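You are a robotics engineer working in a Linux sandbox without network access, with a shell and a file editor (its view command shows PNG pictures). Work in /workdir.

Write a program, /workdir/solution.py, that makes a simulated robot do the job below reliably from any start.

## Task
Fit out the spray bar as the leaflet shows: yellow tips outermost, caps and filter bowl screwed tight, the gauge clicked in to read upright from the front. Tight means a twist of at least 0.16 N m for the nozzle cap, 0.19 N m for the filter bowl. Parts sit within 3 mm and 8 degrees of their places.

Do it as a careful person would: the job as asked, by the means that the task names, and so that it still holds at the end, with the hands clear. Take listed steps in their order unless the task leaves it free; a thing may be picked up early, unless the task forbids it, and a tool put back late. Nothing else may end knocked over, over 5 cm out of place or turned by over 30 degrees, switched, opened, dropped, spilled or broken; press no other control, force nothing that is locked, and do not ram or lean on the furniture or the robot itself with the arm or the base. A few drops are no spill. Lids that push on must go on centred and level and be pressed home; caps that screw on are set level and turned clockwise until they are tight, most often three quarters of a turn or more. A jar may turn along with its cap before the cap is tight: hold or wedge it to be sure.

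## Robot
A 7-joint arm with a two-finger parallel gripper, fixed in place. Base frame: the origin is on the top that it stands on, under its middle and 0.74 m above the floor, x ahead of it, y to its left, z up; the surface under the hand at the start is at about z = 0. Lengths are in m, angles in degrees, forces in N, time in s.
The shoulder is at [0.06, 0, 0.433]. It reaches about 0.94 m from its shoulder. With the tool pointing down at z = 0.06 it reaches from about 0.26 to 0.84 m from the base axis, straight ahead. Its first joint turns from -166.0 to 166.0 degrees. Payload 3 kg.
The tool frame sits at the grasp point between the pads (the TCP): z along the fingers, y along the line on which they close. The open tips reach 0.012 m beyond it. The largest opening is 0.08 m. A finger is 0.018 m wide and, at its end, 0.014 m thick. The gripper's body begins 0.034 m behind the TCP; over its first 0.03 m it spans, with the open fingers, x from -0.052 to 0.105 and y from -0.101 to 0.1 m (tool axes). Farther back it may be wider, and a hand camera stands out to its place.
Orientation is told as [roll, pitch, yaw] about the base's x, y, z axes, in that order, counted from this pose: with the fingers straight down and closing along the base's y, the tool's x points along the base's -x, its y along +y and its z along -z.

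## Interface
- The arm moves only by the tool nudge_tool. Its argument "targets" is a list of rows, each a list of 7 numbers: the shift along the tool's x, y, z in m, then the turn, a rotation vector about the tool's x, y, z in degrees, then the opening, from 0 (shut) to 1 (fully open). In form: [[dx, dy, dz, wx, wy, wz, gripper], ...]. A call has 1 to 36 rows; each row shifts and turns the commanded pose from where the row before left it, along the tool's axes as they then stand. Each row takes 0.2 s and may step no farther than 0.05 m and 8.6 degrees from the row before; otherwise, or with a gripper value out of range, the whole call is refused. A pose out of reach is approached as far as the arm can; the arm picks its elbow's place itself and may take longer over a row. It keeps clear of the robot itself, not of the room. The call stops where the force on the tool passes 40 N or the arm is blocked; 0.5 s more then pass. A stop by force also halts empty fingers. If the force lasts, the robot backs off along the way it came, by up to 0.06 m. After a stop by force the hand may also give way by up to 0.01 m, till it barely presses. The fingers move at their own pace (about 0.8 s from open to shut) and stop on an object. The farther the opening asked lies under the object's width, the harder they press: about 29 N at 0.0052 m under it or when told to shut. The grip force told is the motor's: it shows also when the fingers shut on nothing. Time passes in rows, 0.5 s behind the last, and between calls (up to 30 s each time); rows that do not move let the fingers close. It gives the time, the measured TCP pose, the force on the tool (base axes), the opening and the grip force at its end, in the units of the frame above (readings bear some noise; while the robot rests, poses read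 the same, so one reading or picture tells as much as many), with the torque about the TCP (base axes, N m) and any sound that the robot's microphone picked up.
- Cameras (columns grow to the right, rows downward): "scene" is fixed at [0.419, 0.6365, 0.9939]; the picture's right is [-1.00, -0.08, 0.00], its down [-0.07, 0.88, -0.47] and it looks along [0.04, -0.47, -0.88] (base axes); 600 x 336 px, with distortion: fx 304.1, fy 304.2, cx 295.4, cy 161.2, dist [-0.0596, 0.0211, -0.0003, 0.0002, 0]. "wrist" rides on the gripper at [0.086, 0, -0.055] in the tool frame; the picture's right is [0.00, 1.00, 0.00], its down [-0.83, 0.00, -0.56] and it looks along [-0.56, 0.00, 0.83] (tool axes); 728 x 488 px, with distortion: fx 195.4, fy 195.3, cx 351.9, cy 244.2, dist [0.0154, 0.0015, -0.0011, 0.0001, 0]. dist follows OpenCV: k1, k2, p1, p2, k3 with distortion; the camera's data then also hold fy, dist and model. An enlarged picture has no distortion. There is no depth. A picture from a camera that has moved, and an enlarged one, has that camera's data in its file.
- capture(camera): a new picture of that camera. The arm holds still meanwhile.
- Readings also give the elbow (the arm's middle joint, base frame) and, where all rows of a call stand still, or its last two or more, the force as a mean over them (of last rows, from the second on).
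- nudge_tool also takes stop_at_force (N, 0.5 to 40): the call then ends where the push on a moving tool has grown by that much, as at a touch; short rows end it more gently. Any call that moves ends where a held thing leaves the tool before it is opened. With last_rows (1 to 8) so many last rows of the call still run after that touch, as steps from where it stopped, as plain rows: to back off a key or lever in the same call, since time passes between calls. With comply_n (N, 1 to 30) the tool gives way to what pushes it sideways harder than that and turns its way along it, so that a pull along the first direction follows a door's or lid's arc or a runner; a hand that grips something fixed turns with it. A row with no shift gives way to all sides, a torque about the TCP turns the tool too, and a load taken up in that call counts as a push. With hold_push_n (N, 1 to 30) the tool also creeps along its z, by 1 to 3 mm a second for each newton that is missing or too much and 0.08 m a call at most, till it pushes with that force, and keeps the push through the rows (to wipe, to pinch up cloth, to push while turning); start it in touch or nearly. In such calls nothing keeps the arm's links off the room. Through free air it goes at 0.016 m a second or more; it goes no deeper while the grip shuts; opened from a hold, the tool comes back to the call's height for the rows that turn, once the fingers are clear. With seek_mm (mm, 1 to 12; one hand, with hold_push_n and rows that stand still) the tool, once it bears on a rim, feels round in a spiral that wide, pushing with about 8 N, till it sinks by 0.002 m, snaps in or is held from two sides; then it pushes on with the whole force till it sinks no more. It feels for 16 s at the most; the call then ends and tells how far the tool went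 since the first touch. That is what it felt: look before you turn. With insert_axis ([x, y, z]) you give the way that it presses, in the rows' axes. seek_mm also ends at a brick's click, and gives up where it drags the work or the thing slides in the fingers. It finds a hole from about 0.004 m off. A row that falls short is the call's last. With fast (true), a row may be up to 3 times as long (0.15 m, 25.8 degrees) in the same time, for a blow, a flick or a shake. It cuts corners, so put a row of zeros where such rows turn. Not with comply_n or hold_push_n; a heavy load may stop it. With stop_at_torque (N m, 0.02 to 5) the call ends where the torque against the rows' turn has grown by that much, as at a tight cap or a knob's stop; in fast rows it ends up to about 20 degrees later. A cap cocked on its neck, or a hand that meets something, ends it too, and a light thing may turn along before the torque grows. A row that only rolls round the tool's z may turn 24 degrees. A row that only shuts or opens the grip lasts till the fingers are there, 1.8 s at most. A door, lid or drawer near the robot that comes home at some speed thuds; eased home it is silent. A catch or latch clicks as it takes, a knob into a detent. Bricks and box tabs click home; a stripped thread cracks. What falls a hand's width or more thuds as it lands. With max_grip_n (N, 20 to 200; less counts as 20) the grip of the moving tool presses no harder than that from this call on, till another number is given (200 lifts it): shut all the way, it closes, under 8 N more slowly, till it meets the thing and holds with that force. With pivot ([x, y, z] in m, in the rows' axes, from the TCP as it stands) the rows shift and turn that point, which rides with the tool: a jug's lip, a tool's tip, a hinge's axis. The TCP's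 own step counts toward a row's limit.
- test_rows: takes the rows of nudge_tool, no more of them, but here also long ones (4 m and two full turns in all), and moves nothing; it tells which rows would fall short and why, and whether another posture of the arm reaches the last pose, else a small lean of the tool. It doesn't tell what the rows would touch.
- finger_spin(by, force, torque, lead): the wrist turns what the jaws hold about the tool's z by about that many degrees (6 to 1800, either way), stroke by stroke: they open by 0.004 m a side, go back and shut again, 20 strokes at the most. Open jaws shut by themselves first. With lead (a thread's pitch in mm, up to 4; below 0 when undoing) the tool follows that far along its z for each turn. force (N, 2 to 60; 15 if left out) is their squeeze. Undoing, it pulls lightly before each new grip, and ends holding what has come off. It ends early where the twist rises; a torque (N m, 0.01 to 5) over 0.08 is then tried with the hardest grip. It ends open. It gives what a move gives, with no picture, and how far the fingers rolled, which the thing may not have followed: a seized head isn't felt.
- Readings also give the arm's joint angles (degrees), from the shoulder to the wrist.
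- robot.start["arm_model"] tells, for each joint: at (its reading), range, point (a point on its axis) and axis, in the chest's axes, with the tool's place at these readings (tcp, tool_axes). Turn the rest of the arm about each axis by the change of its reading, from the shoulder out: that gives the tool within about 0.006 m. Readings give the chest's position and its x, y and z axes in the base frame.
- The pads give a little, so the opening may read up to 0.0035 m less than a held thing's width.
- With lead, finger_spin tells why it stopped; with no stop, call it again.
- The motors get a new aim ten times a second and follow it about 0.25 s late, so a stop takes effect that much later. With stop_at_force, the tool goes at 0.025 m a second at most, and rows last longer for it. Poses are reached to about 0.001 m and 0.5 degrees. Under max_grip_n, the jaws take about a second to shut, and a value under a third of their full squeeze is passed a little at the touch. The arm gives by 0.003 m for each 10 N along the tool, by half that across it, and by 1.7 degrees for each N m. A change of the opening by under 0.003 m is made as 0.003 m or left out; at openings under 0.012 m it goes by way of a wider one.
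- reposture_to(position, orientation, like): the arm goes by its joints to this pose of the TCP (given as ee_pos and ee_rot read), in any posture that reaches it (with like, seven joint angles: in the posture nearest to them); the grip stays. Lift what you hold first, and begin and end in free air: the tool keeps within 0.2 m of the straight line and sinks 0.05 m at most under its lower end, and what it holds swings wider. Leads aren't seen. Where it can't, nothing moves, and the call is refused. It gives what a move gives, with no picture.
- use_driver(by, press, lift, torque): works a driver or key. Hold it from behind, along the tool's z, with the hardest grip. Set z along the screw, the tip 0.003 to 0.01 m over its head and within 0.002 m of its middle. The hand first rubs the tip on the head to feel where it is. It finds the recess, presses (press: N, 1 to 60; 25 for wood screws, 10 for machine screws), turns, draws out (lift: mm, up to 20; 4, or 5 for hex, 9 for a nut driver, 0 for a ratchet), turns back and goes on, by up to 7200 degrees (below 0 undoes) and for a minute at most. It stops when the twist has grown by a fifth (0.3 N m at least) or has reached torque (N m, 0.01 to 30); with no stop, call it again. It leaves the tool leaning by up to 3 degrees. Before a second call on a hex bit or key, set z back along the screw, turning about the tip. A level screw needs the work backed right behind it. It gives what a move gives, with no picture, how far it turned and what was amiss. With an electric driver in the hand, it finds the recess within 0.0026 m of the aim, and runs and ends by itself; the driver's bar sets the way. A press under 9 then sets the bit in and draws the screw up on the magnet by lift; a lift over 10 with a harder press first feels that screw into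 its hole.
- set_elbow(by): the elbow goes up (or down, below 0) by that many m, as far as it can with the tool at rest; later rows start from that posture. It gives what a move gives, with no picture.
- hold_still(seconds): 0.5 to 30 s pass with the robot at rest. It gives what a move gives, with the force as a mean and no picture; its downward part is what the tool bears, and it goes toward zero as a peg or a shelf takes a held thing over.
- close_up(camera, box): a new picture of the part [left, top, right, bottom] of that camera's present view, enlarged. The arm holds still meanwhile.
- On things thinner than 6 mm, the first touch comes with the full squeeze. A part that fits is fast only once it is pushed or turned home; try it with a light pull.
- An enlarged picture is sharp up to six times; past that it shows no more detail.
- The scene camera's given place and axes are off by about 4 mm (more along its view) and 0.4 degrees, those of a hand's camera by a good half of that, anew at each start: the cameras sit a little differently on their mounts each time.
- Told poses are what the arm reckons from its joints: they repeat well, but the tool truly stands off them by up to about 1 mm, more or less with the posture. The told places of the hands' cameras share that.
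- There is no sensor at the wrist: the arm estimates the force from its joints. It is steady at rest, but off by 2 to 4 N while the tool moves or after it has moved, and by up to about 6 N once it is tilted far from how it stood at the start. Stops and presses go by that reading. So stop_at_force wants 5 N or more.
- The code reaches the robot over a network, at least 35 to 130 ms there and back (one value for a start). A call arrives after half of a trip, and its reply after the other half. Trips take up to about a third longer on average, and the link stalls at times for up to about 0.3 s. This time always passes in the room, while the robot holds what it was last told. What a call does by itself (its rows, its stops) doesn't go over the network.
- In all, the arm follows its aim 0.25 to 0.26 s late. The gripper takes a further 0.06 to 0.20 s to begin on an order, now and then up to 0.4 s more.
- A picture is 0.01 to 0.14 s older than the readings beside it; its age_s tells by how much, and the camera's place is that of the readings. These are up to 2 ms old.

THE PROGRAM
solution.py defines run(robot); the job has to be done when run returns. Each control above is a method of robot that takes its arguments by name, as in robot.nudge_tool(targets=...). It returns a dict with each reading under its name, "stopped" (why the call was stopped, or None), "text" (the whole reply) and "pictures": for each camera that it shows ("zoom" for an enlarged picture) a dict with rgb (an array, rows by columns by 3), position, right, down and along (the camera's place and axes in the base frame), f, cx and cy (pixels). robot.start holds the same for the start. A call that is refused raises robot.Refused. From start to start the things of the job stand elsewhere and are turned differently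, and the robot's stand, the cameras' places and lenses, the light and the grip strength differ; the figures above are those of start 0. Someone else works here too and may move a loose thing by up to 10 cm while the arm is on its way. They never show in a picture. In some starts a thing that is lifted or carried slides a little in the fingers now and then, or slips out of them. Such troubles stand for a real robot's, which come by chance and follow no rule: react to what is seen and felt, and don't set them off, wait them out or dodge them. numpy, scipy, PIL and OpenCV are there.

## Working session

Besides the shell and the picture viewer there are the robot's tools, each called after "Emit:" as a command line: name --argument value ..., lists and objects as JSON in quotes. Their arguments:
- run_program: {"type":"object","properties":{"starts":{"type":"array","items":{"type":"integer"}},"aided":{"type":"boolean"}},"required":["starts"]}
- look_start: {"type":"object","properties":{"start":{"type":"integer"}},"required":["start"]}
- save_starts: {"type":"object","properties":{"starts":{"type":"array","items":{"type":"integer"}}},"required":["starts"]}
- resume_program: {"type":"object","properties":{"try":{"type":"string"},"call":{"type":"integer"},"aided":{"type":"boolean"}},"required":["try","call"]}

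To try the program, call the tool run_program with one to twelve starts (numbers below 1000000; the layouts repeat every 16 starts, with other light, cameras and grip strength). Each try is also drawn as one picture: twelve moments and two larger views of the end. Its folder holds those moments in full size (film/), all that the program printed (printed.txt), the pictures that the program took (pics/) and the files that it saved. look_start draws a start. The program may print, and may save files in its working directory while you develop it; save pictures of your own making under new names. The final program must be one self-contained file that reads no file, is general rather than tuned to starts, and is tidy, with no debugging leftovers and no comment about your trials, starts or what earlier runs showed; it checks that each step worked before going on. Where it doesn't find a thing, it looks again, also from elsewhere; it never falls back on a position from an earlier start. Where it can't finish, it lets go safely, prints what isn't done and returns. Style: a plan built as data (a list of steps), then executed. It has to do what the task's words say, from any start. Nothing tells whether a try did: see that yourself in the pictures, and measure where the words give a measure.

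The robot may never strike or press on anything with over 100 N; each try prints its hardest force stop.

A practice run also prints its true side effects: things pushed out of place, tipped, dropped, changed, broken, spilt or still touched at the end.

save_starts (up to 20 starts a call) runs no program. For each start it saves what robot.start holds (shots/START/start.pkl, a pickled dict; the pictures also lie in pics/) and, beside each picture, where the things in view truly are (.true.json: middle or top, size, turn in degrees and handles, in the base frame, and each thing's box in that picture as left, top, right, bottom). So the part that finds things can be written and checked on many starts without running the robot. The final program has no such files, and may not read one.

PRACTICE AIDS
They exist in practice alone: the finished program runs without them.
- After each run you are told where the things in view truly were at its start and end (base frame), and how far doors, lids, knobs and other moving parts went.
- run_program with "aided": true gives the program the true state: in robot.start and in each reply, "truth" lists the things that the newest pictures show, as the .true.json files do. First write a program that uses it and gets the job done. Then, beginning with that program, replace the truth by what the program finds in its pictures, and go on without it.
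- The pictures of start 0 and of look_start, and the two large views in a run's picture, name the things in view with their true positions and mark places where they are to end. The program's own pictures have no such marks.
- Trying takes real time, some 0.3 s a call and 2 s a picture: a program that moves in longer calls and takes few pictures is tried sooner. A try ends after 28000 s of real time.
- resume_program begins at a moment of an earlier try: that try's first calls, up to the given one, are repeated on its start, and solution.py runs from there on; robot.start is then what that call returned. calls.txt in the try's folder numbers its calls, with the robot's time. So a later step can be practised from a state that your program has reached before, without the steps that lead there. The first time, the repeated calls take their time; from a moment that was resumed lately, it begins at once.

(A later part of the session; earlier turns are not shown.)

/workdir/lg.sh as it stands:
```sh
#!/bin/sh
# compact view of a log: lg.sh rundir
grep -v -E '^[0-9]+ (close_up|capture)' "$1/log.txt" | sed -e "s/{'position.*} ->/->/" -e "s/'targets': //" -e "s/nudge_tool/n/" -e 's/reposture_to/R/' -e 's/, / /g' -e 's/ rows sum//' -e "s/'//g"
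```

```bash
cd /workdir && cat src/f_work.py dev_common.py dev_wrap.py
```

```text
# ---------------------------------------------------------------- the work

PLAN = [
    (STRAINER, 'port 1'), (SEAL, 'port 1'), (YELLOW_TIP, 'port 1'), (CAP, 'port 1'),
    (STRAINER, 'port 2'), (STRAINER, 'port 3'), (STRAINER, 'port 4'),
    (SEAL, 'port 2'), (SEAL, 'port 3'), (SEAL, 'port 4'),
    (BLUE_TIP, 'port 2'), (BLUE_TIP, 'port 3'), (YELLOW_TIP, 'port 4'),
    (CAP, 'port 2'), (CAP, 'port 3'), (CAP, 'port 4'),
    (ELEMENT, 'neck'), (BOWL, 'neck'), (GAUGE, 'coupler'),
]
NEEDLE_AT_REST = 225  # its bearing in the bar's frame when the dial reads upright from the front


@dataclass
class Load:
    """The part in the hand, with its pose in the tool frame."""
    kind: Kind
    held: Pose
    needle: np.ndarray = None

    @property
    def points(self):
        return Thing(self.kind, self.held).solid.skin(0.01)


def needle_of(view, pose):
    """The direction of the gauge's red needle."""
    across = unit(np.cross(pose.axis, [0.48, 0.64, 0.6]))
    angles = np.radians(np.arange(360))[:, None]
    directions = across * np.cos(angles) + np.cross(pose.axis, across) * np.sin(angles)
    points = pose.at(GAUGE.shape.height) + directions[:, None] * np.linspace(0.006, 0.016, 15)[:, None]
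    redness = ndimage.gaussian_filter1d(sample(view.channel('red'), view.project(points)).mean(1), 3, mode='wrap')
    if redness.max() - np.median(redness) < 0.1:
        raise Trouble("the gauge's needle was not seen")
    return directions[redness.argmax()]


class Fitter:
    def __init__(self, robot):
        self.arm = Arm(robot)
        self.bench = self.planner = self.load = None
        self.failed = []

    # ---- moving and looking

    def travel(self, goal, posture):
        route = self.planner.route(posture, self.load.points if self.load else None)
        tcp, axes, _, _ = self.arm.model.forward(route)
        for frame, via in zip([*map(Frame, tcp[:-1], axes[:-1]), goal], route):
            self.arm.swing(frame, via)
            self.check_grip()

    def lookout(self, azimuth, reach, height):
        """A frame of the tool that looks down on the bench, with its posture (None if out of reach)."""
        model = self.arm.model
        frame = Frame(model.shoulder * (1, 1, 0) + level(azimuth) * reach + UP * height, tool_axes(azimuth, -15))
        origins, axes = frame.origin[None], frame.axes[None]
        postures, reached = model.inverse(origins, axes, model.seeds(origins, axes)[:, 0])
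        return frame, postures[0] if reached[0] else None

    def survey(self):
        """Calibrates the camera on the fingers, finds the fixed things, then the sockets and the parts."""
        arm = self.arm
        arm.set_opening(0.08)
        views, fingers = [], []
        for azimuths in ((-60, 0, 60), (30, -30, -90, 90)):
            for azimuth in azimuths:
                arm.swing(*self.lookout(azimuth, 0.36, 0.36))
                fingers.append(arm.picture(arm.tool.origin, 0.085))
                views.append(arm.look())
            try:
                arm.calibrate(fingers, views)
                self.bench = Bench(views)
                break
            except Trouble as trouble:
                last = trouble
        else:
            raise last
        self.planner = Planner(arm, self.bench)
        sightings = []
        for along in sorted((-0.15, 0.17, 0.5), key=lambda u: -bearing(self.bench.bar.outer([u, 0, 0]))):
            self.look_at(self.bench.bar.outer([along, 0, 0]))
            sightings += self.sight_sockets()
        self.bench.align_bar(sightings)

    def sight_sockets(self):
        """The places of the nearby sockets."""
        whole, sightings = View(self.arm.lens, self.arm.tool @ self.arm.mount, self.arm.blockers(self.arm.tool)), []
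        for name, (_, _, _, (shape, height)) in SOCKETS.items():
            pose = self.bench.socket(name, height)
            if whole.shows(pose.foot[None], 0.008)[0] and angle_between(whole.camera.origin - pose.foot, UP) < 36:
                view = self.arm.look(pose.foot, 0.05)
                pose, quality = shape.fit(shape.search(pose, view, 0.012)[0], [view], (0.003, 0.003, 0.001))
                if quality > 0.7:
                    sightings.append((name, pose.foot))
        return sightings

    def look_at(self, point, height=0.3):
        """Goes to where the camera overlooks a point and notes the parts that it sees."""
        offset = (point - self.arm.model.shoulder) * (1, 1, 0)
        body, fingers = hand_points(0.08, 0.03)
        for back in (0., 0.08, 0.16, 0.24):
            frame, posture = self.lookout(bearing(offset), np.clip(np.linalg.norm(offset) - back, 0.36, 0.66 - back), height)
            if posture is not None and clearance(frame.outer(np.vstack([body, fingers])), self.bench.obstacles()).min() > 0.025:
                self.travel(frame, posture)
                self.arm.set_opening(0.08)
                self.bench.notice(self.arm.look(), self.arm.look)
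                return

    def search(self, kind):
        """Looks all over the bench, from near to far, until a part of that kind turns up."""
        top = self.bench.top
        points = top.frame.outer(patch(*(np.linspace(0.13 - half, half - 0.13, int(half / 0.11)) for half in top.high[:2])))
        for point in sorted(points, key=lambda point: np.linalg.norm(point - self.arm.tool.origin)):
            if any(thing.kind is kind for thing in self.bench.loose):
                return
            self.look_at(point, 0.24)
        if not any(thing.kind is kind for thing in self.bench.loose):
            raise Trouble(f'no {kind.name} was found')

    def measure(self, shape, pose, span):
        """A close look at something that should have about that pose. Gives its pose, the quality and the view."""
        view = self.arm.look(pose.at(shape.height / 2), max(shape.height, 2 * shape.radius) + 0.02 + 2 * span)
        turn_doubt = (0, 0, 0) if abs(pose.axis[2]) > 0.999 else (2, 2, 4)
        return *shape.fit(shape.search(pose, view, span)[0], [view], (0.003, 0.003, 0.0015), turn_doubt), view

    # ---- the part in the hand

    def check_grip(self):
        if self.load and self.arm.gap < self.load.kind.width - (0.0011 if self.load.kind.squeeze else 0.004):
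            name, self.load = self.load.kind.name, None
            raise Trouble(f'the {name} slipped out of the fingers')

    def measure_load(self):
        """Finds out how the part sits in the fingers now."""
        load, shape = self.load, self.load.kind.shape
        view = self.arm.look(load.held.outer(self.arm.tool).at(shape.height / 2), max(shape.height, 2 * shape.radius) + 0.035)
        self.check_grip()
        axes, expected = view.tool.axes, load.held.outer(view.tool)
        pose, quality = shape.fit(expected, [view], (0.002, 0.0003, 0.002), (0.4, 4, 0.4), axes)
        if quality < 0.7:
            pivot = view.tool.outer(PAD_MIDDLE)
            turned = [Pose(pivot + rotation @ (expected.foot - pivot), rotation @ expected.axis)
                      for rotation in turn(np.arange(-40, 41, 5)[:, None] * axes[:, 1])]
            start, _ = max((shape.search(pose, view, 0.01, axes.T[[0, 2]]) for pose in turned), key=lambda found: found[1])
            pose, quality = max((pose, quality), shape.fit(start, [view], (0.003, 0.0003, 0.003), (0.4, 6, 0.4), axes),
                                key=lambda found: found[1])
        if quality < 0.4:
            raise Trouble(f'the {load.kind.name} was not seen in the fingers')
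        load.held = pose.inner(view.tool)
        if load.kind is GAUGE:
            load.needle = needle_of(view, pose) @ axes

    # ---- taking a part

    def choose(self, kind, socket):
        """The best part of a kind and the way to take it."""
        seat = self.bench.socket(socket, kind.seat)
        turns = lattice(HEADINGS, [0] if kind.torque else LEANS)
        onward = np.full(len(turns), np.inf)
        for way in self.planner.placings(kind, socket, [grasp_frame(kind, seat, tool_axes(*angles)) for angles in turns]):
            onward[way.index] = way.cost
        best = np.inf, None, None
        for thing in sorted((thing for thing in self.bench.loose if thing.kind is kind),
                            key=lambda thing: np.linalg.norm(thing.pose.foot - seat.foot)):
            for way in self.planner.grasps(thing):
                lean = upright_lean(thing.pose.inner(way.goal))
                fitting = np.abs(turns[:, 1] - lean) < (2 if kind.torque else 5.5)
                if kind is GAUGE:
                    fitting &= np.abs((turns[:, 0] - way.heading + 180) % 360 - 180) < 6
                direct = onward[fitting].min(initial=np.inf) + (lean / 30) ** 2
                by_bench = 5 + (max(lean - 22 - kind.slack, -50 - kind.slack - lean, 0) / 6) + (lean / 60) ** 2
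                tried = sum(np.linalg.norm(frame.origin - way.goal.origin) < 0.015
                            and angle_between(frame.axes[:, 0], way.goal.axes[:, 0]) < 15 for frame in self.failed)
                best = min(best, (way.cost + min(direct, by_bench) + 3 * tried, thing, way), key=lambda option: option[0])
            if best[0] < 1.5:
                break
        if best[1] is None:
            raise Trouble(f'the hand has no way to the {kind.name}')
        return best[1:]

    def take(self, thing, way):
        arm, kind = self.arm, thing.kind
        self.failed.append(way.goal)
        arm.set_opening(opening_for(kind))
        self.travel(way.goal.shifted(way.hover), way.posture)
        self.bench.notice(arm.look(), arm.look)
        goal = self.aim_at(thing, way, 0.008)
        if self.planner.clearances(*(np.array([value]) for value in (goal.origin, goal.axes, way.lift, way.hover)),
                                   arm.opening, self.bench.obstacles(thing.pose))[0] < 0.001:
            self.failed.pop()
            raise Trouble(f'the way to the {kind.name} is not free')
        try:
            arm.reach(goal.shifted(way.hover))
            if arm.move(goal.shifted(way.lift), 0.01, stop_at_force=10) or arm.move(goal, 0.004, stop_at_force=10):
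                raise Trouble(f'the hand met something on its way to the {kind.name}')
            goal = self.aim_at(thing, way, 0.003)
            if np.linalg.norm(goal.origin - arm.tool.origin) > 0.0012:
                arm.move(goal, 0.004, stop_at_force=10)
            held = thing.pose.inner(arm.tool)
            arm.set_opening(kind.squeeze)
            if not -0.0035 < arm.gap - kind.width < 0.0025:
                raise Trouble(f'the fingers missed the {kind.name}')
        except Trouble:
            arm.set_opening(opening_for(kind))
            self.withdraw(way)
            raise
        self.bench.loose.remove(thing)
        self.load = Load(kind, Pose(held.foot * (1, 0, 1), unit(held.axis * (1, 0, 1))))
        self.failed.pop()
        self.withdraw(way)
        self.check_grip()
        self.measure_load()

    def aim_at(self, thing, way, span):
        """Looks at a part again and gives the frame to grip it in."""
        if thing not in self.bench.loose:
            raise Trouble(f'the {thing.kind.name} is no longer where it was')
        pose, quality, _ = self.measure(thing.kind.shape, thing.pose, span)
        if quality < 0.5:
            self.bench.loose.remove(thing)
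            raise Trouble(f'the {thing.kind.name} is no longer where it was')
        thing.pose, axes = pose, way.goal.axes
        if abs(pose.axis[2]) < 0.97:
            axes = turn(UP * ((bearing(pose.axis) - way.heading + 90) % 180 - 90)) @ axes
        return grasp_frame(thing.kind, pose, axes)

    def withdraw(self, way):
        """Goes back up a way from wherever on it the hand is."""
        start = self.arm.aim
        above = start.origin[2] - way.goal.origin[2]
        if above < way.lift[2]:
            self.arm.reach(start.shifted(UP * (way.lift[2] - above)), 0.008)
        share = (way.hover[2] - max(above, way.lift[2])) / (way.hover[2] - way.lift[2])
        self.arm.reach(self.arm.aim.shifted((way.hover - way.lift) * share), 0.02)

    # ---- putting it down on the bench

    def set_down(self):
        """Stands the part on a free spot, or lays it there if the hand cannot lean that far."""
        arm, load, kind = self.arm, self.load, self.load.kind
        lean = upright_lean(load.held)
        leans = [lean - np.sign(lean) * tilt for tilt in (0, kind.slack / 2, kind.slack, 90, 80, 100, 110)]
        for lean in [lean for lean in leans if -62 < lean < 40]:
            for spot in self.planner.free_spots(kind, arm.tool.origin):
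                goals = [self.resting_frame(tool_axes(heading, lean), spot) for heading in HEADINGS]
                ways = self.planner.ways(goals, 0.006, 0.072, opening_for(kind), self.bench.obstacles(), load.points)
                if ways and ways[0].cost < 4:
                    return self.lower(ways[0], spot)
        raise Trouble(f'there is no room to put the {kind.name} down')

    def resting_frame(self, axes, spot):
        """The tool's frame with which the part in it just touches the bench at a spot."""
        shape, pose = self.load.kind.shape, self.load.held.outer(Frame(np.zeros(3), axes))
        sink = pose.foot[2] + (shape.z * pose.axis[2] - shape.r * np.hypot(*pose.axis[:2])).min()
        lowest_pad = (axes @ PAD_MIDDLE)[2] - pad_reach(axes[2])
        return Frame(spot - np.r_[pose.at(shape.height / 2)[:2], min(sink, lowest_pad - 0.001)], axes)

    def lower(self, way, spot):
        arm = self.arm
        self.travel(way.goal.shifted(way.hover), way.posture)
        self.measure_load()
        goal = self.resting_frame(way.goal.axes, spot)
        if not arm.move(goal.shifted(way.lift), 0.01, stop_at_force=10):
            arm.move(goal.shifted(UP * -0.001), 0.002, stop_at_force=6)
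        self.let_go()
        self.withdraw(way)
        self.bench.notice(arm.look(), arm.look)

    def let_go(self):
        self.arm.set_opening(opening_for(self.load.kind))
        self.load = None

    # ---- putting it on the bar

    def way_to_socket(self, socket):
        """The way to the socket for the part as it is held, or None."""
        load, kind = self.load, self.load.kind
        if kind.torque and abs(upright_lean(load.held)) > 3:
            return None
        seat = self.bench.socket(socket, kind.seat)
        goals = [self.seating_frame(heading, seat) for heading in (HEADINGS[:1] if kind is GAUGE else HEADINGS)]
        ways = self.planner.placings(kind, socket, goals, load.points)
        return ways[0] if ways else None

    def seating_frame(self, heading, seat):
        """The tool's frame with which the part in it has the pose of the seat."""
        load = self.load
        axes = upright_axes(load.held, heading)
        if load.kind is GAUGE:
            axes = turn(UP * (bearing(self.bench.bar.axes[:, 0]) + NEEDLE_AT_REST - bearing(axes @ load.needle))) @ axes
        return Frame(seat.foot - axes @ load.held.foot, axes)

    def find_seat(self, kind, socket):
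        """Where the part's foot belongs, by a look at what it goes onto."""
        below = [thing for thing in self.bench.fitted if thing.socket == socket]
        shape, height = (below[-1].kind.fitted, below[-1].kind.seat) if below else SOCKETS[socket][3]
        expected = self.bench.socket(socket, height)
        pose, quality, _ = self.measure(shape, expected, 0.003)
        if quality < 0.5 or np.linalg.norm(pose.foot - expected.foot) > 0.004:
            pose = expected
        return Pose(pose.foot + UP * (kind.seat - height), UP)

    def put(self, socket, way):
        arm, load, kind = self.arm, self.load, self.load.kind
        self.travel(way.goal.shifted(way.hover), way.posture)
        for _ in range(4):
            self.measure_load()
            seat = self.find_seat(kind, socket)
            goal = self.seating_frame(way.heading, seat)
            if angle_between(goal.axes[:, 2], way.goal.axes[:, 2]) > (3 if kind.torque else 6):
                raise Trouble(f'the {kind.name} has turned in the fingers')
            arm.reach(goal.shifted(way.lift), 0.008)
            if self.seat(goal, seat):
                break
            self.check_grip()
            arm.reach(Frame(np.r_[arm.aim.origin[:2], goal.origin[2] + way.hover[2]], arm.aim.axes), 0.008)
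        else:
            raise Trouble(f'the {kind.name} does not go into place')
        if kind.torque:
            self.screw()
        self.let_go()
        self.withdraw(way)
        pose, quality, view = self.measure(kind.fitted, seat, 0.003)
        if quality < 0.5 or np.linalg.norm(pose.foot - seat.foot) > 0.005:
            raise Trouble(f'the {kind.name} is not in its place')
        self.bench.fitted.append(Thing(kind, self.bench.socket(socket, kind.seat), socket))

    def seat(self, goal, seat):
        """Pushes the part down into its place. Tells whether it got there."""
        arm, kind = self.arm, self.load.kind
        beyond = kind.lowest - 0.0005 if kind.lowest < 0 else 0.003
        arm.move(goal.shifted(UP * -beyond), 0.003, stop_at_force=kind.push)
        return arm.tool.origin[2] - goal.origin[2] < (0.012 if kind.torque else 0.004)

    def screw(self):
        self.arm.call('finger_spin', by=1440, force=15, torque=self.load.kind.torque, lead=3)

    # ---- one step of the plan

    def fit(self, kind, socket):
        troubles = []
        while len(troubles) < 8:
            try:
                if not self.load:
                    self.search(kind)
                    self.take(*self.choose(kind, socket))
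                way = self.way_to_socket(socket)
                if way:
                    return self.put(socket, way)
                self.set_down()
                troubles.append(Trouble(f'the {kind.name} could not be gripped the right way'))
            except Trouble as trouble:
                troubles.append(trouble)
                self.recover(trouble)
        raise troubles[-1]

    def recover(self, trouble):
        if not self.load:
            self.look_at(self.arm.tool.origin, 0.22)


def run(robot):
    fitter, done = Fitter(robot), 0
    try:
        fitter.survey()
        for kind, socket in PLAN:
            fitter.fit(kind, socket)
            done += 1
    except Trouble as trouble:
        print(f'Stopped because {trouble}. Not done:', ', '.join(f'{kind.name} on {socket}' for kind, socket in PLAN[done:]))

import pickle as _pickle, time as _time
class Tap:
    """dev only: logs every call and keeps the pictures"""
    def __init__(s, robot):
        s._r = robot; s.start = robot.start; s.Refused = robot.Refused; s.n = 0; s.f = open('log.txt', 'w', buffering=1)
    def note(s, *a): print('  #', *a, file=s.f)
    def __getattr__(s, name):
        def call(**kw):
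            short = {k: (f'{len(v)} rows sum {np.round(np.sum(v, 0)[:6] * [1e3, 1e3, 1e3, 1, 1, 1], 1).tolist()} g {v[-1][6] * 80:.1f}' if k == 'targets' else np.round(v, 3).tolist() if isinstance(v, (list, float)) else v) for k, v in kw.items()}
            try: r = getattr(s._r, name)(**kw)
            except s.Refused as e:
                print('REFUSED', name, short, e, file=s.f); raise
            s.n += 1
            if name in ('capture', 'close_up'): print(s.n, name, file=s.f)
            elif name == 'test_rows': print(s.n, name, r['text'], file=s.f)
            elif name != 'hold_still' or kw['seconds'] > .5:
                extra = [l for l in r['text'].split('\n') if l.split(':')[0] not in r or l.startswith('stopped')]
                print(s.n, name, short, '->', r['time'], r['ee_pos'], r['ee_rot'], 'F', r['ft_force'], 'T', r['torque'], 'gap', r['finger_gap'], r['gripper_force'], r['stopped'] or '', extra or '',
                      {k: v for k, v in r.items() if k not in ('stopped', 'text', 'time', 'ee_pos', 'ee_rot', 'ft_force', 'torque', 'finger_gap', 'gripper_force', 'joint angles', 'elbow', 'chest position', 'chest axes', 'pictures', 'truth') and not k.startswith('joints allow')} or '',
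                      r['joint angles'] if name == 'reposture_to' else '', file=s.f)
            return r
        return call


# ======== dev only
_R = lambda x, n=1: np.round(np.asarray(x, float), n).tolist()
def _fmt(x):
    if isinstance(x, Pose): return f"P{_R(x.foot * 1e3)}" + ('' if x.axis[2] > .99999 else f"ax{_R(x.axis, 3)}")
    if isinstance(x, Way): return f"Way(at {_R(x.goal.origin * 1e3)} h{x.heading % 360:.0f} l{np.degrees(np.arctan2(-x.goal.axes[2, 0], -x.goal.axes[2, 2])):.0f} hov{_R(x.hover * 1e3, 0)} c{x.cost:.2f} q{_R(x.posture, 0)})"
    if isinstance(x, Frame): return f"F{_R(x.origin * 1e3)} h{(bearing(x.axes[:, 1]) - 90) % 360:.1f}"
    if isinstance(x, Thing): return x.kind.name + _fmt(x.pose)
    if isinstance(x, Kind): return x.name
    if isinstance(x, Shape): return 'S' + x.channel
    if isinstance(x, (tuple, list)): return '(' + ' '.join(map(_fmt, x)) + ')'
    if isinstance(x, np.ndarray): return str(_R(x, 3))
    if isinstance(x, (float, np.floating)): return f'{x:.3g}'
    if isinstance(x, View): return 'view'
    if callable(x): return 'fn'
    return str(x)
_T = {}
def _wrap(cls, name, enter=False, after=None):
    f = getattr(cls, name)
    def g(self, *a, **k):
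        if enter: _T['tap'].note('>', name, _fmt(a))
        t = _time.process_time()
        try: r = f(self, *a, **k)
        except Trouble as e:
            if not getattr(e, 'said', 0): _T['tap'].note('!! TROUBLE in', name, e); e.said = 1
            raise
        if after: _T['tap'].note(name, after(self, r, *a))
        elif not enter: _T['tap'].note(name, _fmt(a), '->', _fmt(r), f'{_time.process_time() - t:.1f}s' if _time.process_time() - t > 1 else '')
        return r
    setattr(cls, name, g)
_look = Arm.look
def _look2(self, point=None, width=None):
    import sys
    keep = self.picture; got = []
    self.picture = lambda *a: got.append(keep(*a)) or got[0]
    try: v = _look(self, point, width)
    finally: del self.picture
    pic = dict(got[0]); pic['jpg'] = cv2.imencode('.jpg', pic.pop('rgb'), [cv2.IMWRITE_JPEG_QUALITY, 97, cv2.IMWRITE_JPEG_SAMPLING_FACTOR, cv2.IMWRITE_JPEG_SAMPLING_FACTOR_444])[1]
    _pickle.dump(dict(name=sys._getframe(1).f_code.co_name, pic=pic, camera=v.camera.__dict__, tool=v.tool.__dict__, gap=self.gap, point=point, call=_T['tap'].n), _T['views']); _T['views'].flush()
    return v
Arm.look = _look2
_fit = Shape.fit
def _fit2(self, pose, views, *a, **k):
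    r = _fit(self, pose, views, *a, **k)
    _pickle.dump(dict(fit=_T['tap'].n, shape=(self.channel, np.c_[self.r * 1e3, self.z * 1e3, np.r_[0, self.coloured]], self.contrast), start=pose.__dict__, pose=r[0].__dict__, q=r[1]), _T['views'])
    return r
Shape.fit = _fit2
for _n in ('fit', 'take', 'put', 'set_down', 'lower', 'look_at', 'screw', 'recover'): _wrap(Fitter, _n, True)
for _n in ('choose', 'measure', 'way_to_socket', 'seat', 'sight_sockets'): _wrap(Fitter, _n)
_wrap(Fitter, 'measure_load', after=lambda s, r: _fmt(s.load.held) + f' lean {upright_lean(s.load.held):.1f}' + (f' needle {bearing(s.arm.tool.axes @ s.load.needle) - bearing(s.bench.bar.axes[:, 0]):.1f}' if s.load.needle is not None else ''))
_wrap(Bench, 'identify', after=lambda s, r, k, *a: k.name + _fmt(r))
_wrap(Bench, 'notice', after=lambda s, r, *a: ' '.join(str(sum(t.kind is k for t in s.loose)) for k in KINDS))
_wrap(Bench, 'align_bar', after=lambda s, r, S: _fmt(s.bar) + str([(n, _R(s.bar.inner(p) * 1e3 - (SOCKETS[n][0] * 1e3, 0, SOCKETS[n][3][1] * 1e3))) for n, p in S]))
def _dump(s, r):
    b = s.bench
    _pickle.dump(dict(start={k: v for k, v in _T['tap'].start.items() if k != 'truth'}, tint=b.tint, bar=b.bar.__dict__, boxes=[(x.frame.__dict__, x.low, x.high) for x in (b.top, b.tray, *b.leaflet)],
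                      loose=[(t.kind.name, t.pose.__dict__) for t in b.loose], stands=[(c.pose.__dict__, c.radius, c.height) for c in b.stands]), open('bench.pkl', 'wb'))
    return _fmt(b.loose) + ' mount ' + str(_R(s.arm.mount.origin * 1e3, 2))
_wrap(Fitter, 'survey', after=_dump)
_run = run
def run(robot):
    _T['tap'] = Tap(robot); _T['views'] = open('views.pkl', 'wb')
    try: _run(_T['tap'])
    finally: _T['views'].close()
```

```bash
cd /workdir && ./lg.sh runs/012_start0 | grep '#' | cut -c1-200 | head -120; ls runs/012_start0
```

```text
  # > look_at ([0.628 0.2 0.0])
  # identify strainer(P[389.7 232.8 -1.4] 0.752)
  # identify strainer(P[380.1 166.3 -1.5] 0.777)
  # identify strainer(P[606.9 24.0 -0.9] 0.661)
  # identify strainer(P[833.3 140.7 -1.4] 0.848)
  # identify seal(P[689.1 286.4 14.4] 1)
  # identify seal(P[657.3 254.4 14.4] 1)
  # identify seal(P[593.6 190.6 14.3] 1)
  # identify seal(P[625.4 222.5 14.4] 1)
  # identify seal(P[694.9 214.3 14.9] 0.218)
  # identify seal(P[661.9 182.2 14.9] 0.233)
  # identify seal(P[726.8 246.2 14.9] 0.205)
  # identify cap(P[345.0 539.1 16.8]ax[0.852 0.523 0.005] 0.455)
  # identify filter element(P[549.5 387.6 -0.3] 0.869)
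  # identify gauge(P[382.4 100.0 7.8] 0.468)
  # identify gauge(P[1026.3 96.9 6.6] 0)
  # identify filter bowl(P[375.7 90.3 26.2]ax[-0.985 -0.125 -0.122] 0.67)
  # identify filter bowl(P[1063.8 71.1 23.6]ax[0.689 0.723 -0.039] 0.296)
  # notice 4 4 0 0 0 1 0 1
  # sight_sockets () -> ((neck [0.523 0.098 0.059]) (port 1 [0.471 0.046 0.073])) 
  # > look_at ([0.402 -0.026 0.0])
  # identify seal(P[377.6 -375.0 -0.4] 0.332)
  # identify seal(P[291.5 -332.3 -0.4] 0.263)
  # identify seal(P[233.4 -247.4 -0.3] 0.257)
  # identify seal(P[150.1 -314.8 0.0] 0.316)
  # identify seal(P[125.9 -336.4 -0.4] 0.261)
  # identify seal(P[248.3 -222.7 0.1] 0.206)
  # identify seal(P[302.1 -304.0 0.2] 0.17)
  # identify seal(P[379.1 -347.8 -0.1] 0.371)
  # identify blue tip(P[197.9 -267.4 -1.0] 1)
  # identify blue tip(P[177.3 -216.1 -1.0] 0.981)
  # identify blue tip(P[213.7 407.5 11.2]ax[0.193 -0.964 -0.184] 0.231)
  # identify cap(P[375.1 -352.6 0.5] 0.995)
  # identify cap(P[297.0 -307.7 1.0] 0.99)
  # identify cap(P[242.7 -225.5 0.8] 0.968)
  # identify cap(P[220.5 407.3 -0.1] 0.279)
  # identify cap(P[143.5 -312.9 -0.3] 0.964)
  # identify gauge(P[224.7 -46.6 7.4] 0.653)
  # notice 4 4 0 2 4 1 1 1
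  # sight_sockets () -> ((neck [0.523 0.097 0.059]) (coupler [0.286 -0.141 0.065]) (port 1 [0.471 0.044 0.074]) (port 2 [0.425 -0.002 0.074]) (port 3 [0.379 -0.048 0.074]) (port 4 [0.333 -0.093 0.074]
  # > look_at ([0.168 -0.26 0.0])
  # identify yellow tip(P[57.0 -243.9 -2.1] 1)
  # identify yellow tip(P[96.3 -213.0 -1.9] 0.991)
  # notice 4 4 2 2 4 1 1 1
  # sight_sockets () -> ((coupler [0.283 -0.145 0.065])) 
  # align_bar F[523.1 97.6 0.0] h225.2[(neck [0.0 -0.0 -0.2]) (port 1 [-0.9 -0.4 -0.1]) (neck [0.4 0.4 0.1]) (coupler [-0.4 -0.4 0.5]) (port 1 [0.1 0.2 0.0]) (port 2 [0.0 0.1 0.0]) (port 3 [0.0 -0.0 0
  # survey (strainerP[389.7 232.8 -1.4] strainerP[380.1 166.3 -1.5] strainerP[606.9 24.0 -0.9] strainerP[833.3 140.7 -1.4] sealP[689.1 286.4 14.4] sealP[657.3 254.4 14.4] sealP[593.6 190.6 14.3] sealP
  # > fit (strainer port 1)
  # choose (strainer port 1) -> (strainerP[606.9 24.0 -0.9] Way(at [606.9 24.0 36.1] h0 l-0 hov[0.0 0.0 73.0] c0.01 q[2.0 35.0 -0.0 125.0 0.0 21.0 2.0])) 6.8s
  # > take (strainerP[606.9 24.0 -0.9] Way(at [606.9 24.0 36.1] h0 l-0 hov[0.0 0.0 73.0] c0.01 q[2.0 35.0 -0.0 125.0 0.0 21.0 2.0]))
  # identify gauge(P[744.3 414.1 7.0] 0)
  # identify gauge(P[744.1 348.3 7.0] 0)
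  # identify gauge(P[747.7 305.5 6.4] 0)
  # identify gauge(P[762.1 290.9 6.6] 0)
  # identify filter bowl(P[795.4 447.8 24.9]ax[0.845 -0.531 -0.068] 0.0757)
  # identify filter bowl(P[878.2 382.5 23.9]ax[-0.8 0.6 -0.029] 0.133)
  # identify filter bowl(P[856.8 401.8 24.0]ax[0.692 -0.72 -0.043] 0.16)
  # notice 4 4 2 2 4 1 1 1
  # measure (Sred P[606.9 24.0 -0.9] 0.008) -> (P[606.3 24.2 -0.1] 0.77 view) 
  # measure (Sred P[606.3 24.2 -0.1] 0.003) -> (P[606.2 24.4 0.3] 0.804 view) 
  # measure_load P[0.1 -0.2 36.5]ax[0.013 0.006 -1.0] lean -0.7
  # way_to_socket (port 1) -> Way(at [471.2 44.8 86.5] h10 l-1 hov[0.0 0.0 40.0] c0.01 q[5.0 20.0 1.0 151.0 0.0 10.0 -4.0]) 
  # > put (port 1 Way(at [471.2 44.8 86.5] h10 l-1 hov[0.0 0.0 40.0] c0.01 q[5.0 20.0 1.0 151.0 0.0 10.0 -4.0]))
  # measure_load P[0.2 -0.2 36.5]ax[0.011 0.006 -1.0] lean -0.6
  # measure (Sdark P[470.6 44.7 73.5] 0.003) -> (P[468.9 44.9 74.5] 1 view) 
  # seat (F[469.4 45.0 87.5] h10.0 P[468.9 44.9 51.0]) -> True 
  # measure (Sred P[468.9 44.9 51.0] 0.003) -> (P[469.3 45.1 50.7] 0.976 view) 
  # > fit (seal port 1)
  # choose (seal port 1) -> (sealP[593.6 190.6 14.3] Way(at [593.6 190.6 24.3] h20 l-0 hov[0.0 0.0 58.0] c0.46 q[20.0 40.0 -0.0 119.0 0.0 20.0 -0.0])) 8.8s
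  # > take (sealP[593.6 190.6 14.3] Way(at [593.6 190.6 24.3] h20 l-0 hov[0.0 0.0 58.0] c0.46 q[20.0 40.0 -0.0 119.0 0.0 20.0 -0.0]))
  # identify gauge(P[568.8 488.9 6.1] 0)
  # identify gauge(P[757.6 -8.7 6.8] 0)
  # identify gauge(P[596.9 458.0 6.8] 0.0102)
  # identify gauge(P[688.2 200.6 7.0] 0)
  # identify gauge(P[673.4 247.9 7.6] 0.0606)
  # identify filter bowl(P[643.1 622.1 22.1]ax[-0.872 0.49 0.023] 0.296)
  # identify filter bowl(P[906.4 -79.0 24.5]ax[-0.695 -0.717 -0.059] 0.206)
  # identify filter bowl(P[622.5 629.5 24.8]ax[0.739 -0.671 -0.061] 0.224)
  # identify filter bowl(P[754.4 223.3 -0.0] 0.167)
  # identify filter bowl(P[774.7 266.6 23.6]ax[-0.45 0.893 -0.024] 0.122)
  # identify filter bowl(P[650.4 603.6 24.5]ax[0.738 -0.673 -0.056] 0.224)
  # identify filter bowl(P[878.0 -91.7 24.1]ax[0.835 0.55 -0.031] 0.0959)
  # identify filter bowl(P[750.0 256.7 24.8]ax[0.705 0.706 -0.069] 0.112)
  # notice 3 4 2 2 4 1 1 1
  # measure (Sdark P[593.6 190.6 14.3] 0.008) -> (P[592.6 190.9 15.1] 1 view) 
  # measure (Sdark P[592.6 190.9 15.1] 0.003) -> (P[592.2 190.8 15.6] 1 view) 
  # measure_load P[-0.1 0.1 8.6]ax[-0.0 -0.013 -1.0] lean 0.0
  # way_to_socket (port 1) -> Way(at [470.5 44.7 90.6] h10 l0 hov[0.0 0.0 27.0] c0.02 q[8.0 22.0 -2.0 151.0 -1.0 7.0 -3.0]) 
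  # > put (port 1 Way(at [470.5 44.7 90.6] h10 l0 hov[0.0 0.0 27.0] c0.02 q[8.0 22.0 -2.0 151.0 -1.0 7.0 -3.0]))
  # measure_load P[-0.1 0.1 8.6]ax[-0.001 -0.017 -1.0] lean 0.0
  # measure (Sred P[470.6 44.7 50.0] 0.003) -> (P[469.2 44.9 50.4] 0.988 view) 
  # seat (F[469.2 44.9 91.0] h10.0 P[469.2 44.9 82.4]) -> True 
  # measure (Sdark P[469.2 44.9 82.4] 0.003) -> (P[467.9 45.0 83.6] 0.854 view) 
  # > fit (yellow tip port 1)
  # choose (yellow tip port 1) -> (yellow tipP[96.3 -213.0 -1.9] Way(at [96.3 -213.0 15.5] h70 l-0 hov[0.0 0.0 74.0] c1.08 q[-48.0 25.0 -12.0 160.0 131.0 7.0 100.0])) 7.2s
  # > take (yellow tipP[96.3 -213.0 -1.9] Way(at [96.3 -213.0 15.5] h70 l-0 hov[0.0 0.0 74.0] c1.08 q[-48.0 25.0 -12.0 160.0 131.0 7.0 100.0]))
  # identify gauge(P[-5.9 -145.0 8.5] 0.136)
  # identify gauge(P[-6.1 -145.0 8.8] 0.139)
  # identify gauge(P[22.6 -154.9 7.1] 0.112)
  # identify filter bowl(P[-40.6 -90.2 23.3]ax[0.959 -0.283 -0.014] 0.147)
  # identify filter bowl(P[-9.7 -100.0 24.6]ax[-0.96 0.271 -0.069] 0.199)
  # identify filter bowl(P[-17.9 -97.1 23.1]ax[0.999 -0.05 -0.01] 0.215)
  # notice 3 3 2 2 4 1 1 1
  # measure (Syellow P[96.3 -213.0 -1.9] 0.008) -> (P[92.7 -208.3 -0.9] 0.948 view) 
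  # measure (Syellow P[92.7 -208.3 -0.9] 0.003) -> (P[90.4 -209.8 -0.9] 0 view) 
  # !! TROUBLE in take the yellow tip is no longer where it was
  # > recover (the yellow tip is no longer where it was)
  # > look_at ([0.092 -0.209 0.09] 0.22)
  # identify yellow tip(P[86.4 -274.9 -1.5] 0.992)
  # notice 3 3 2 2 4 1 1 1
  # choose (yellow tip port 1) -> (yellow tipP[86.4 -274.9 -1.5] Way(at [86.5 -275.5 17.3] h280 l-10 hov[2.0 -12.0 73.0] c0.21 q[-82.0 21.0 -2.0 164.0 -1.0 5.0 -3.0])) 8.2s
  # > take (yellow tipP[86.4 -274.9 -1.5] Way(at [86.5 -275.5 17.3] h280 l-10 hov[2.0 -12.0 73.0] c0.21 q[-82.0 21.0 -2.0 164.0 -1.0 5.0 -3.0]))
  # identify cap(P[-173.3 -307.8 17.4]ax[0.691 -0.723 -0.014] 0.192)
  # notice 3 3 2 2 4 1 1 1
  # measure (Syellow P[86.4 -274.9 -1.5] 0.008) -> (P[86.0 -275.5 -1.4] 0.911 view) 
  # measure (Syellow P[86.0 -275.5 -1.4] 0.003) -> (P[86.0 -275.0 -0.1] 0.912 view) 
  # measure_load P[-1.4 0.2 18.7]ax[0.136 -0.001 -0.991] lean -7.8
  # way_to_socket (port 1) -> Way(at [471.8 44.8 104.7] h10 l-8 hov[0.0 0.0 23.0] c0.02 q[7.0 20.0 -1.0 146.0 -1.0 21.0 -3.0]) 
  # > put (port 1 Way(at [471.8 44.8 104.7] h10 l-8 hov[0.0 0.0 23.0] c0.02 q[7.0 20.0 -1.0 146.0 -1.0 21.0 -3.0]))
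  # measure_load P[-2.1 0.3 20.0]ax[0.048 -0.007 -0.999] lean -2.7
bench.pkl
calls.txt
film
film.png
log.txt
pics
printed.txt
solution.py
views.pkl
```

```bash
cd /workdir && ./lg.sh runs/012_start0 | grep -v identify | awk '/> put \(port 1 Way\(at \[471.8/{f=1} f' | cut -c1-230 | head -70
```

```text
  # > put (port 1 Way(at [471.8 44.8 104.7] h10 l-8 hov[0.0 0.0 23.0] c0.02 q[7.0 20.0 -1.0 146.0 -1.0 21.0 -3.0]))
269 R -> 278.0 [0.4273 -0.1614 0.1409] [0.0 6.8 -20.2] F [-1.7 3.1 0.3] T [-0.29 -0.27 0.18] gap 0.0148 28.6    [-22.3 16.7 -1.2 150.0 -0.2 20.0 -3.2]
270 R -> 279.8 [0.4715 0.0448 0.1275] [-0.1 7.7 9.9] F [-1.1 1.1 0.8] T [-0.08 -0.21 0.02] gap 0.0148 29.0    [7.2 20.5 -0.8 146.5 -0.8 20.7 -2.8]
  # measure_load P[-2.1 0.3 20.0]ax[0.048 -0.007 -0.999] lean -2.7
  # measure (Sdark P[470.6 44.7 82.0] 0.003) -> (P[468.4 45.0 83.4] 0.725 view) 
275 n {2 [3.3 0.7 9.6 0.3 -5.1 0.0] g 0.0} -> 283.6 [0.4678 0.0444 0.1185] [-0.5 3.0 9.7] F [-0.9 1.9 1.8] T [-0.2 -0.09 0.12] gap 0.0148 28.8    
276 n {5 [-0.7 0.1 14.0 0.0 0.0 0.0] g 0.0 stop_at_force: 7.0} -> 285.1 [0.4671 0.0445 0.1104] [-0.5 3.0 9.8] F [-0.8 2.8 1.3] T [-0.32 -0.11 0.1] gap 0.0148 29.3 stopped in row 5: the force on the tool changed by as much as was a
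  # seat (F[467.4 44.7 107.5] h10.0 P[468.4 45.0 87.4]) -> True 
277 n {1 [0.0 0.0 0.0 0.0 0.0 0.0] g 32.0} -> 286.3 [0.4671 0.0445 0.1103] [-0.5 3.0 9.7] F [-0.8 2.9 0.5] T [-0.33 -0.12 0.09] gap 0.0317 0.0   {mean force: [-0.83 2.84 0.66]} 
278 n {1 [0.3 -0.0 -5.3 0.0 0.0 0.0] g 32.0} -> 287.2 [0.4671 0.0445 0.1157] [-0.5 3.0 9.8] F [-1.1 2.8 -2.1] T [-0.25 -0.08 0.02] gap 0.0317 0.1    
279 n {1 [0.6 -0.1 -12.0 0.0 0.0 0.0] g 32.0} -> 288.0 [0.4664 0.0441 0.127] [-0.5 3.0 9.8] F [-0.6 2.5 -2.0] T [-0.27 -0.04 -0.03] gap 0.0317 0.0    
  # measure (Syellow P[468.4 45.0 87.4] 0.003) -> (P[466.1 43.8 89.0] 0.459 view) 
  # !! TROUBLE in put the yellow tip is not in its place
  # > recover (the yellow tip is not in its place)
  # > look_at ([0.467 0.044 0.127] 0.22)
282 R -> 291.0 [0.4673 0.0443 0.2203] [0.1 14.7 6.3] F [-0.9 2.3 -0.4] T [-0.23 -0.08 0.0] gap 0.0317 0.1    [7.2 6.5 -1.0 144.3 0.4 43.9 -0.3]
283 n {1 [0.0 0.0 0.0 0.0 0.0 0.0] g 80.0} -> 292.4 [0.4663 0.0443 0.2196] [0.2 14.9 6.3] F [-0.2 2.6 -0.1] T [-0.24 -0.09 0.1] gap 0.0798 0.0   {mean force: [-0.62 2.45 -0.16]} 
  # notice 3 3 1 2 4 1 1 1
  # choose (yellow tip port 1) -> (yellow tipP[57.0 -243.9 -2.1] Way(at [57.0 -245.0 17.6] h270 l-20 hov[-0.0 -26.0 74.0] c0.05 q[-90.0 20.0 -0.0 161.0 -0.0 19.0 -0.0])) 7.8s
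  # > take (yellow tipP[57.0 -243.9 -2.1] Way(at [57.0 -245.0 17.6] h270 l-20 hov[-0.0 -26.0 74.0] c0.05 q[-90.0 20.0 -0.0 161.0 -0.0 19.0 -0.0]))
308 n {1 [0.0 0.0 0.0 0.0 0.0 0.0] g 32.0} -> 319.0 [0.4663 0.0443 0.2195] [0.2 14.9 6.3] F [-0.2 2.6 0.0] T [-0.24 -0.09 0.09] gap 0.032 0.1   {mean force: [-0.22 2.6 -0.01]} 
309 R -> 322.6 [0.0571 -0.2705 0.0915] [0.2 20.0 -89.6] F [-0.2 1.3 2.1] T [-0.11 -0.08 -0.03] gap 0.032 0.1    [-89.0 19.9 -1.1 161.4 1.3 18.6 -1.8]
  # notice 3 3 1 2 4 1 1 1
  # measure (Syellow P[57.0 -243.9 -2.1] 0.008) -> (P[56.5 -243.6 -2.2] 1 view) 
320 n {1 [0.3 -0.5 0.1 0.0 0.0 0.0] g 32.0} -> 331.0 [0.0561 -0.2706 0.0915] [0.2 20.0 -90.1] F [0.6 1.8 1.2] T [-0.17 0.0 -0.07] gap 0.032 0.1    
321 n {8 [0.0 0.0 74.6 0.0 0.0 0.0] g 32.0 stop_at_force: 10} -> 334.6 [0.0559 -0.2451 0.0218] [0.2 20.0 -90.1] F [-2.7 2.7 2.5] T [-0.33 -0.25 -0.01] gap 0.032 0.1    
322 n {1 [-1.4 0.0 3.8 0.0 0.0 0.0] g 32.0 stop_at_force: 10} -> 335.4 [0.056 -0.2449 0.0177] [0.2 20.0 -90.1] F [-1.4 2.1 2.1] T [-0.31 -0.14 0.08] gap 0.032 0.1    
  # measure (Syellow P[56.5 -243.6 -2.2] 0.003) -> (P[56.6 -243.2 -0.1] 0.881 view) 
325 n {1 [1.1 0.2 -1.8 0.0 0.0 0.0] g 32.0 stop_at_force: 10} -> 337.6 [0.0572 -0.245 0.0197] [0.2 20.0 -90.1] F [-0.1 2.0 0.9] T [-0.21 -0.13 -0.07] gap 0.032 0.1    
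326 n {1 [0.0 0.0 0.0 0.0 0.0 0.0] g 0.0} -> 338.8 [0.0572 -0.2445 0.0197] [0.2 20.0 -90.1] F [0.1 1.7 1.1] T [-0.24 -0.04 0.02] gap 0.0146 29.2   {mean force: [0.14 1.72 1.08]} 
327 n {1 [0.7 0.0 -1.9 0.0 0.0 0.0] g 0.0} -> 339.6 [0.0571 -0.2442 0.0218] [0.2 20.0 -90.1] F [0.7 1.1 0.9] T [-0.11 0.03 -0.04] gap 0.0146 28.9    
328 n {4 [0.0 -0.0 -74.6 0.0 0.0 0.0] g 0.0} -> 341.9 [0.0565 -0.2697 0.0921] [0.2 20.0 -90.1] F [-3.6 0.6 -2.7] T [0.08 -0.35 -0.12] gap 0.0146 29.1    
  # measure_load P[-6.3 -0.0 21.4]ax[0.281 0.004 -0.96] lean -16.3
  # way_to_socket (port 1) -> Way(at [470.6 44.6 108.3] h10 l-16 hov[0.0 0.0 23.0] c0.02 q[8.0 22.0 -1.0 141.0 -1.0 34.0 -3.0]) 
  # > put (port 1 Way(at [470.6 44.6 108.3] h10 l-16 hov[0.0 0.0 23.0] c0.02 q[8.0 22.0 -1.0 141.0 -1.0 34.0 -3.0]))
331 R -> 347.2 [0.4143 -0.1723 0.145] [0.5 14.7 -23.4] F [-1.5 2.8 -0.6] T [-0.18 -0.14 0.08] gap 0.0146 28.5    [-24.4 16.9 -1.3 146.2 0.6 31.5 -2.8]
332 R -> 348.9 [0.4704 0.0459 0.1318] [0.1 16.2 10.2] F [-2.4 -0.4 -0.4] T [0.02 -0.37 0.1] gap 0.0146 28.8    [7.5 21.5 -0.8 141.1 -1.0 33.6 -2.6]
  # measure_load P[-7.5 -0.1 22.8]ax[0.231 0.008 -0.973] lean -13.3
  # measure (Sdark P[470.6 44.7 82.0] 0.003) -> (P[469.7 45.2 81.4] 0.294 view) 
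337 n {2 [-0.9 -0.1 10.5 -0.2 -3.0 -0.1] g 0.0} -> 352.6 [0.4683 0.0442 0.121] [0.4 13.5 10.1] F [-0.9 1.6 1.6] T [-0.01 -0.17 0.16] gap 0.0148 28.9    
338 n {5 [-3.2 -0.1 13.6 0.0 0.0 0.0] g 0.0 stop_at_force: 7.0} -> 354.0 [0.4683 0.0442 0.115] [0.4 13.5 10.1] F [-2.2 1.3 3.2] T [-0.09 -0.24 0.18] gap 0.0148 29.0 stopped in row 4: the force on the tool changed by as much as was
  # seat (F[468.7 44.3 109.9] h10.0 P[470.6 44.7 86.0]) -> False 
339 n {3 [4.2 0.1 -17.4 0.0 0.0 0.0] g 0.0} -> 355.3 [0.4677 0.044 0.1324] [0.4 13.5 10.1] F [-1.4 2.5 -0.1] T [-0.25 -0.11 0.09] gap 0.0148 28.6    
  # measure_load P[0.5 0.1 20.2]ax[-0.2 0.003 -0.98] lean 11.5
  # measure (Sdark P[470.6 44.7 82.0] 0.003) -> (P[469.3 45.1 82.7] 0.607 view) 
  # !! TROUBLE in put the yellow tip has turned in the fingers
  # > recover (the yellow tip has turned in the fingers)
  # way_to_socket (port 1) -> Way(at [467.2 43.9 105.9] h10 l12 hov[0.0 0.0 23.0] c0.02 q[2.0 22.0 3.0 157.0 0.0 -10.0 -5.0]) 
  # > put (port 1 Way(at [467.2 43.9 105.9] h10 l12 hov[0.0 0.0 23.0] c0.02 q[2.0 22.0 3.0 157.0 0.0 -10.0 -5.0]))
344 R -> 359.9 [0.482 0.0454 0.1365] [0.4 -3.4 10.2] F [-1.5 3.3 0.8] T [-0.37 -0.15 0.07] gap 0.0148 29.3    [4.4 19.3 1.7 151.6 1.3 5.8 -5.5]
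345 R -> 361.1 [0.4665 0.0442 0.129] [0.1 -11.8 9.8] F [-1.3 3.6 1.1] T [-0.3 0.0 -0.03] gap 0.0148 29.5    [2.5 21.6 3.4 157.6 1.6 -11.0 -5.8]
  # measure_load P[-0.5 0.1 20.5]ax[-0.13 0.002 -0.992] lean 7.5
  # measure (Sdark P[470.6 44.7 82.0] 0.003) -> (P[467.5 44.6 84.4] 0.737 view) 
350 n {2 [4.4 0.4 8.6 0.1 4.1 -0.0] g 0.0} -> 364.8 [0.464 0.0439 0.1199] [-0.1 -7.5 9.9] F [-2.0 2.7 1.4] T [-0.26 -0.2 -0.01] gap 0.0148 28.2    
351 n {5 [1.8 -0.0 13.9 0.0 0.0 0.0] g 0.0 stop_at_force: 7.0} -> 366.4 [0.4644 0.0439 0.1127] [-0.1 -7.6 9.9] F [-3.0 3.4 2.2] T [-0.38 -0.25 -0.04] gap 0.0148 29.2 stopped in row 4: the force on the tool changed by as much as wa
  # seat (F[464.4 43.9 108.6] h10.0 P[467.5 44.6 88.4]) -> False 
352 n {3 [-2.5 -0.0 -18.7 0.0 0.0 0.0] g 0.0} -> 367.6 [0.4638 0.0439 0.1318] [-0.1 -7.5 9.9] F [-1.9 3.7 1.2] T [-0.31 -0.25 -0.16] gap 0.0148 29.3    
  # measure_load P[-0.5 0.1 20.5]ax[-0.128 0.001 -0.992] lean 7.3
  # measure (Sdark P[470.6 44.7 82.0] 0.003) -> (P[468.0 44.6 84.7] 0.784 view) 
357 n {2 [1.0 -0.0 11.7 -0.2 0.3 -0.1] g 0.0} -> 371.4 [0.4641 0.0439 0.1197] [0.5 -7.1 9.9] F [-1.7 3.1 2.5] T [-0.29 -0.15 0.1] gap 0.0148 29.3    
358 n {5 [1.8 -0.0 13.9 0.0 0.0 0.0] g 0.0 stop_at_force: 7.0} -> 372.9 [0.4648 0.0436 0.1125] [0.5 -7.1 9.9] F [-1.2 4.6 3.3] T [-0.34 0.01 0.0] gap 0.0148 29.1 stopped in row 4: the force on the tool changed by as much as was as
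  # seat (F[465.0 44.0 108.9] h10.0 P[468.0 44.6 88.7]) -> True 
359 n {1 [0.0 0.0 0.0 0.0 0.0 0.0] g 32.0} -> 374.1 [0.4648 0.0436 0.1124] [0.5 -7.0 9.9] F [-0.9 4.5 2.2] T [-0.34 0.01 0.01] gap 0.0317 0.1   {mean force: [-1.0 4.51 2.31]} 
360 n {1 [-0.5 0.0 -4.3 0.0 0.0 0.0] g 32.0} -> 375.0 [0.4647 0.0436 0.1168] [0.5 -7.1 9.9] F [-0.9 3.8 1.1] T [-0.26 -0.02 0.0] gap 0.0317 0.1    
361 n {1 [-1.5 0.1 -11.9 0.0 0.0 0.0] g 32.0} -> 375.8 [0.4642 0.0436 0.1286] [0.5 -7.0 9.8] F [-1.2 2.4 -0.5] T [-0.18 -0.13 -0.06] gap 0.0317 0.0    
  # measure (Syellow P[468.0 44.6 88.7] 0.003) -> (P[471.4 40.8 88.6] 0.0368 view) 
  # !! TROUBLE in put the yellow tip is not in its place
  # > recover (the yellow tip is not in its place)
  # > look_at ([0.464 0.044 0.129] 0.22)
364 R -> 379.1 [0.4647 0.0433 0.2205] [0.0 14.9 6.3] F [-0.6 2.8 -0.9] T [-0.28 -0.03 0.07] gap 0.0317 0.0    [5.9 6.2 0.2 144.7 -0.1 44.0 -0.1]
```

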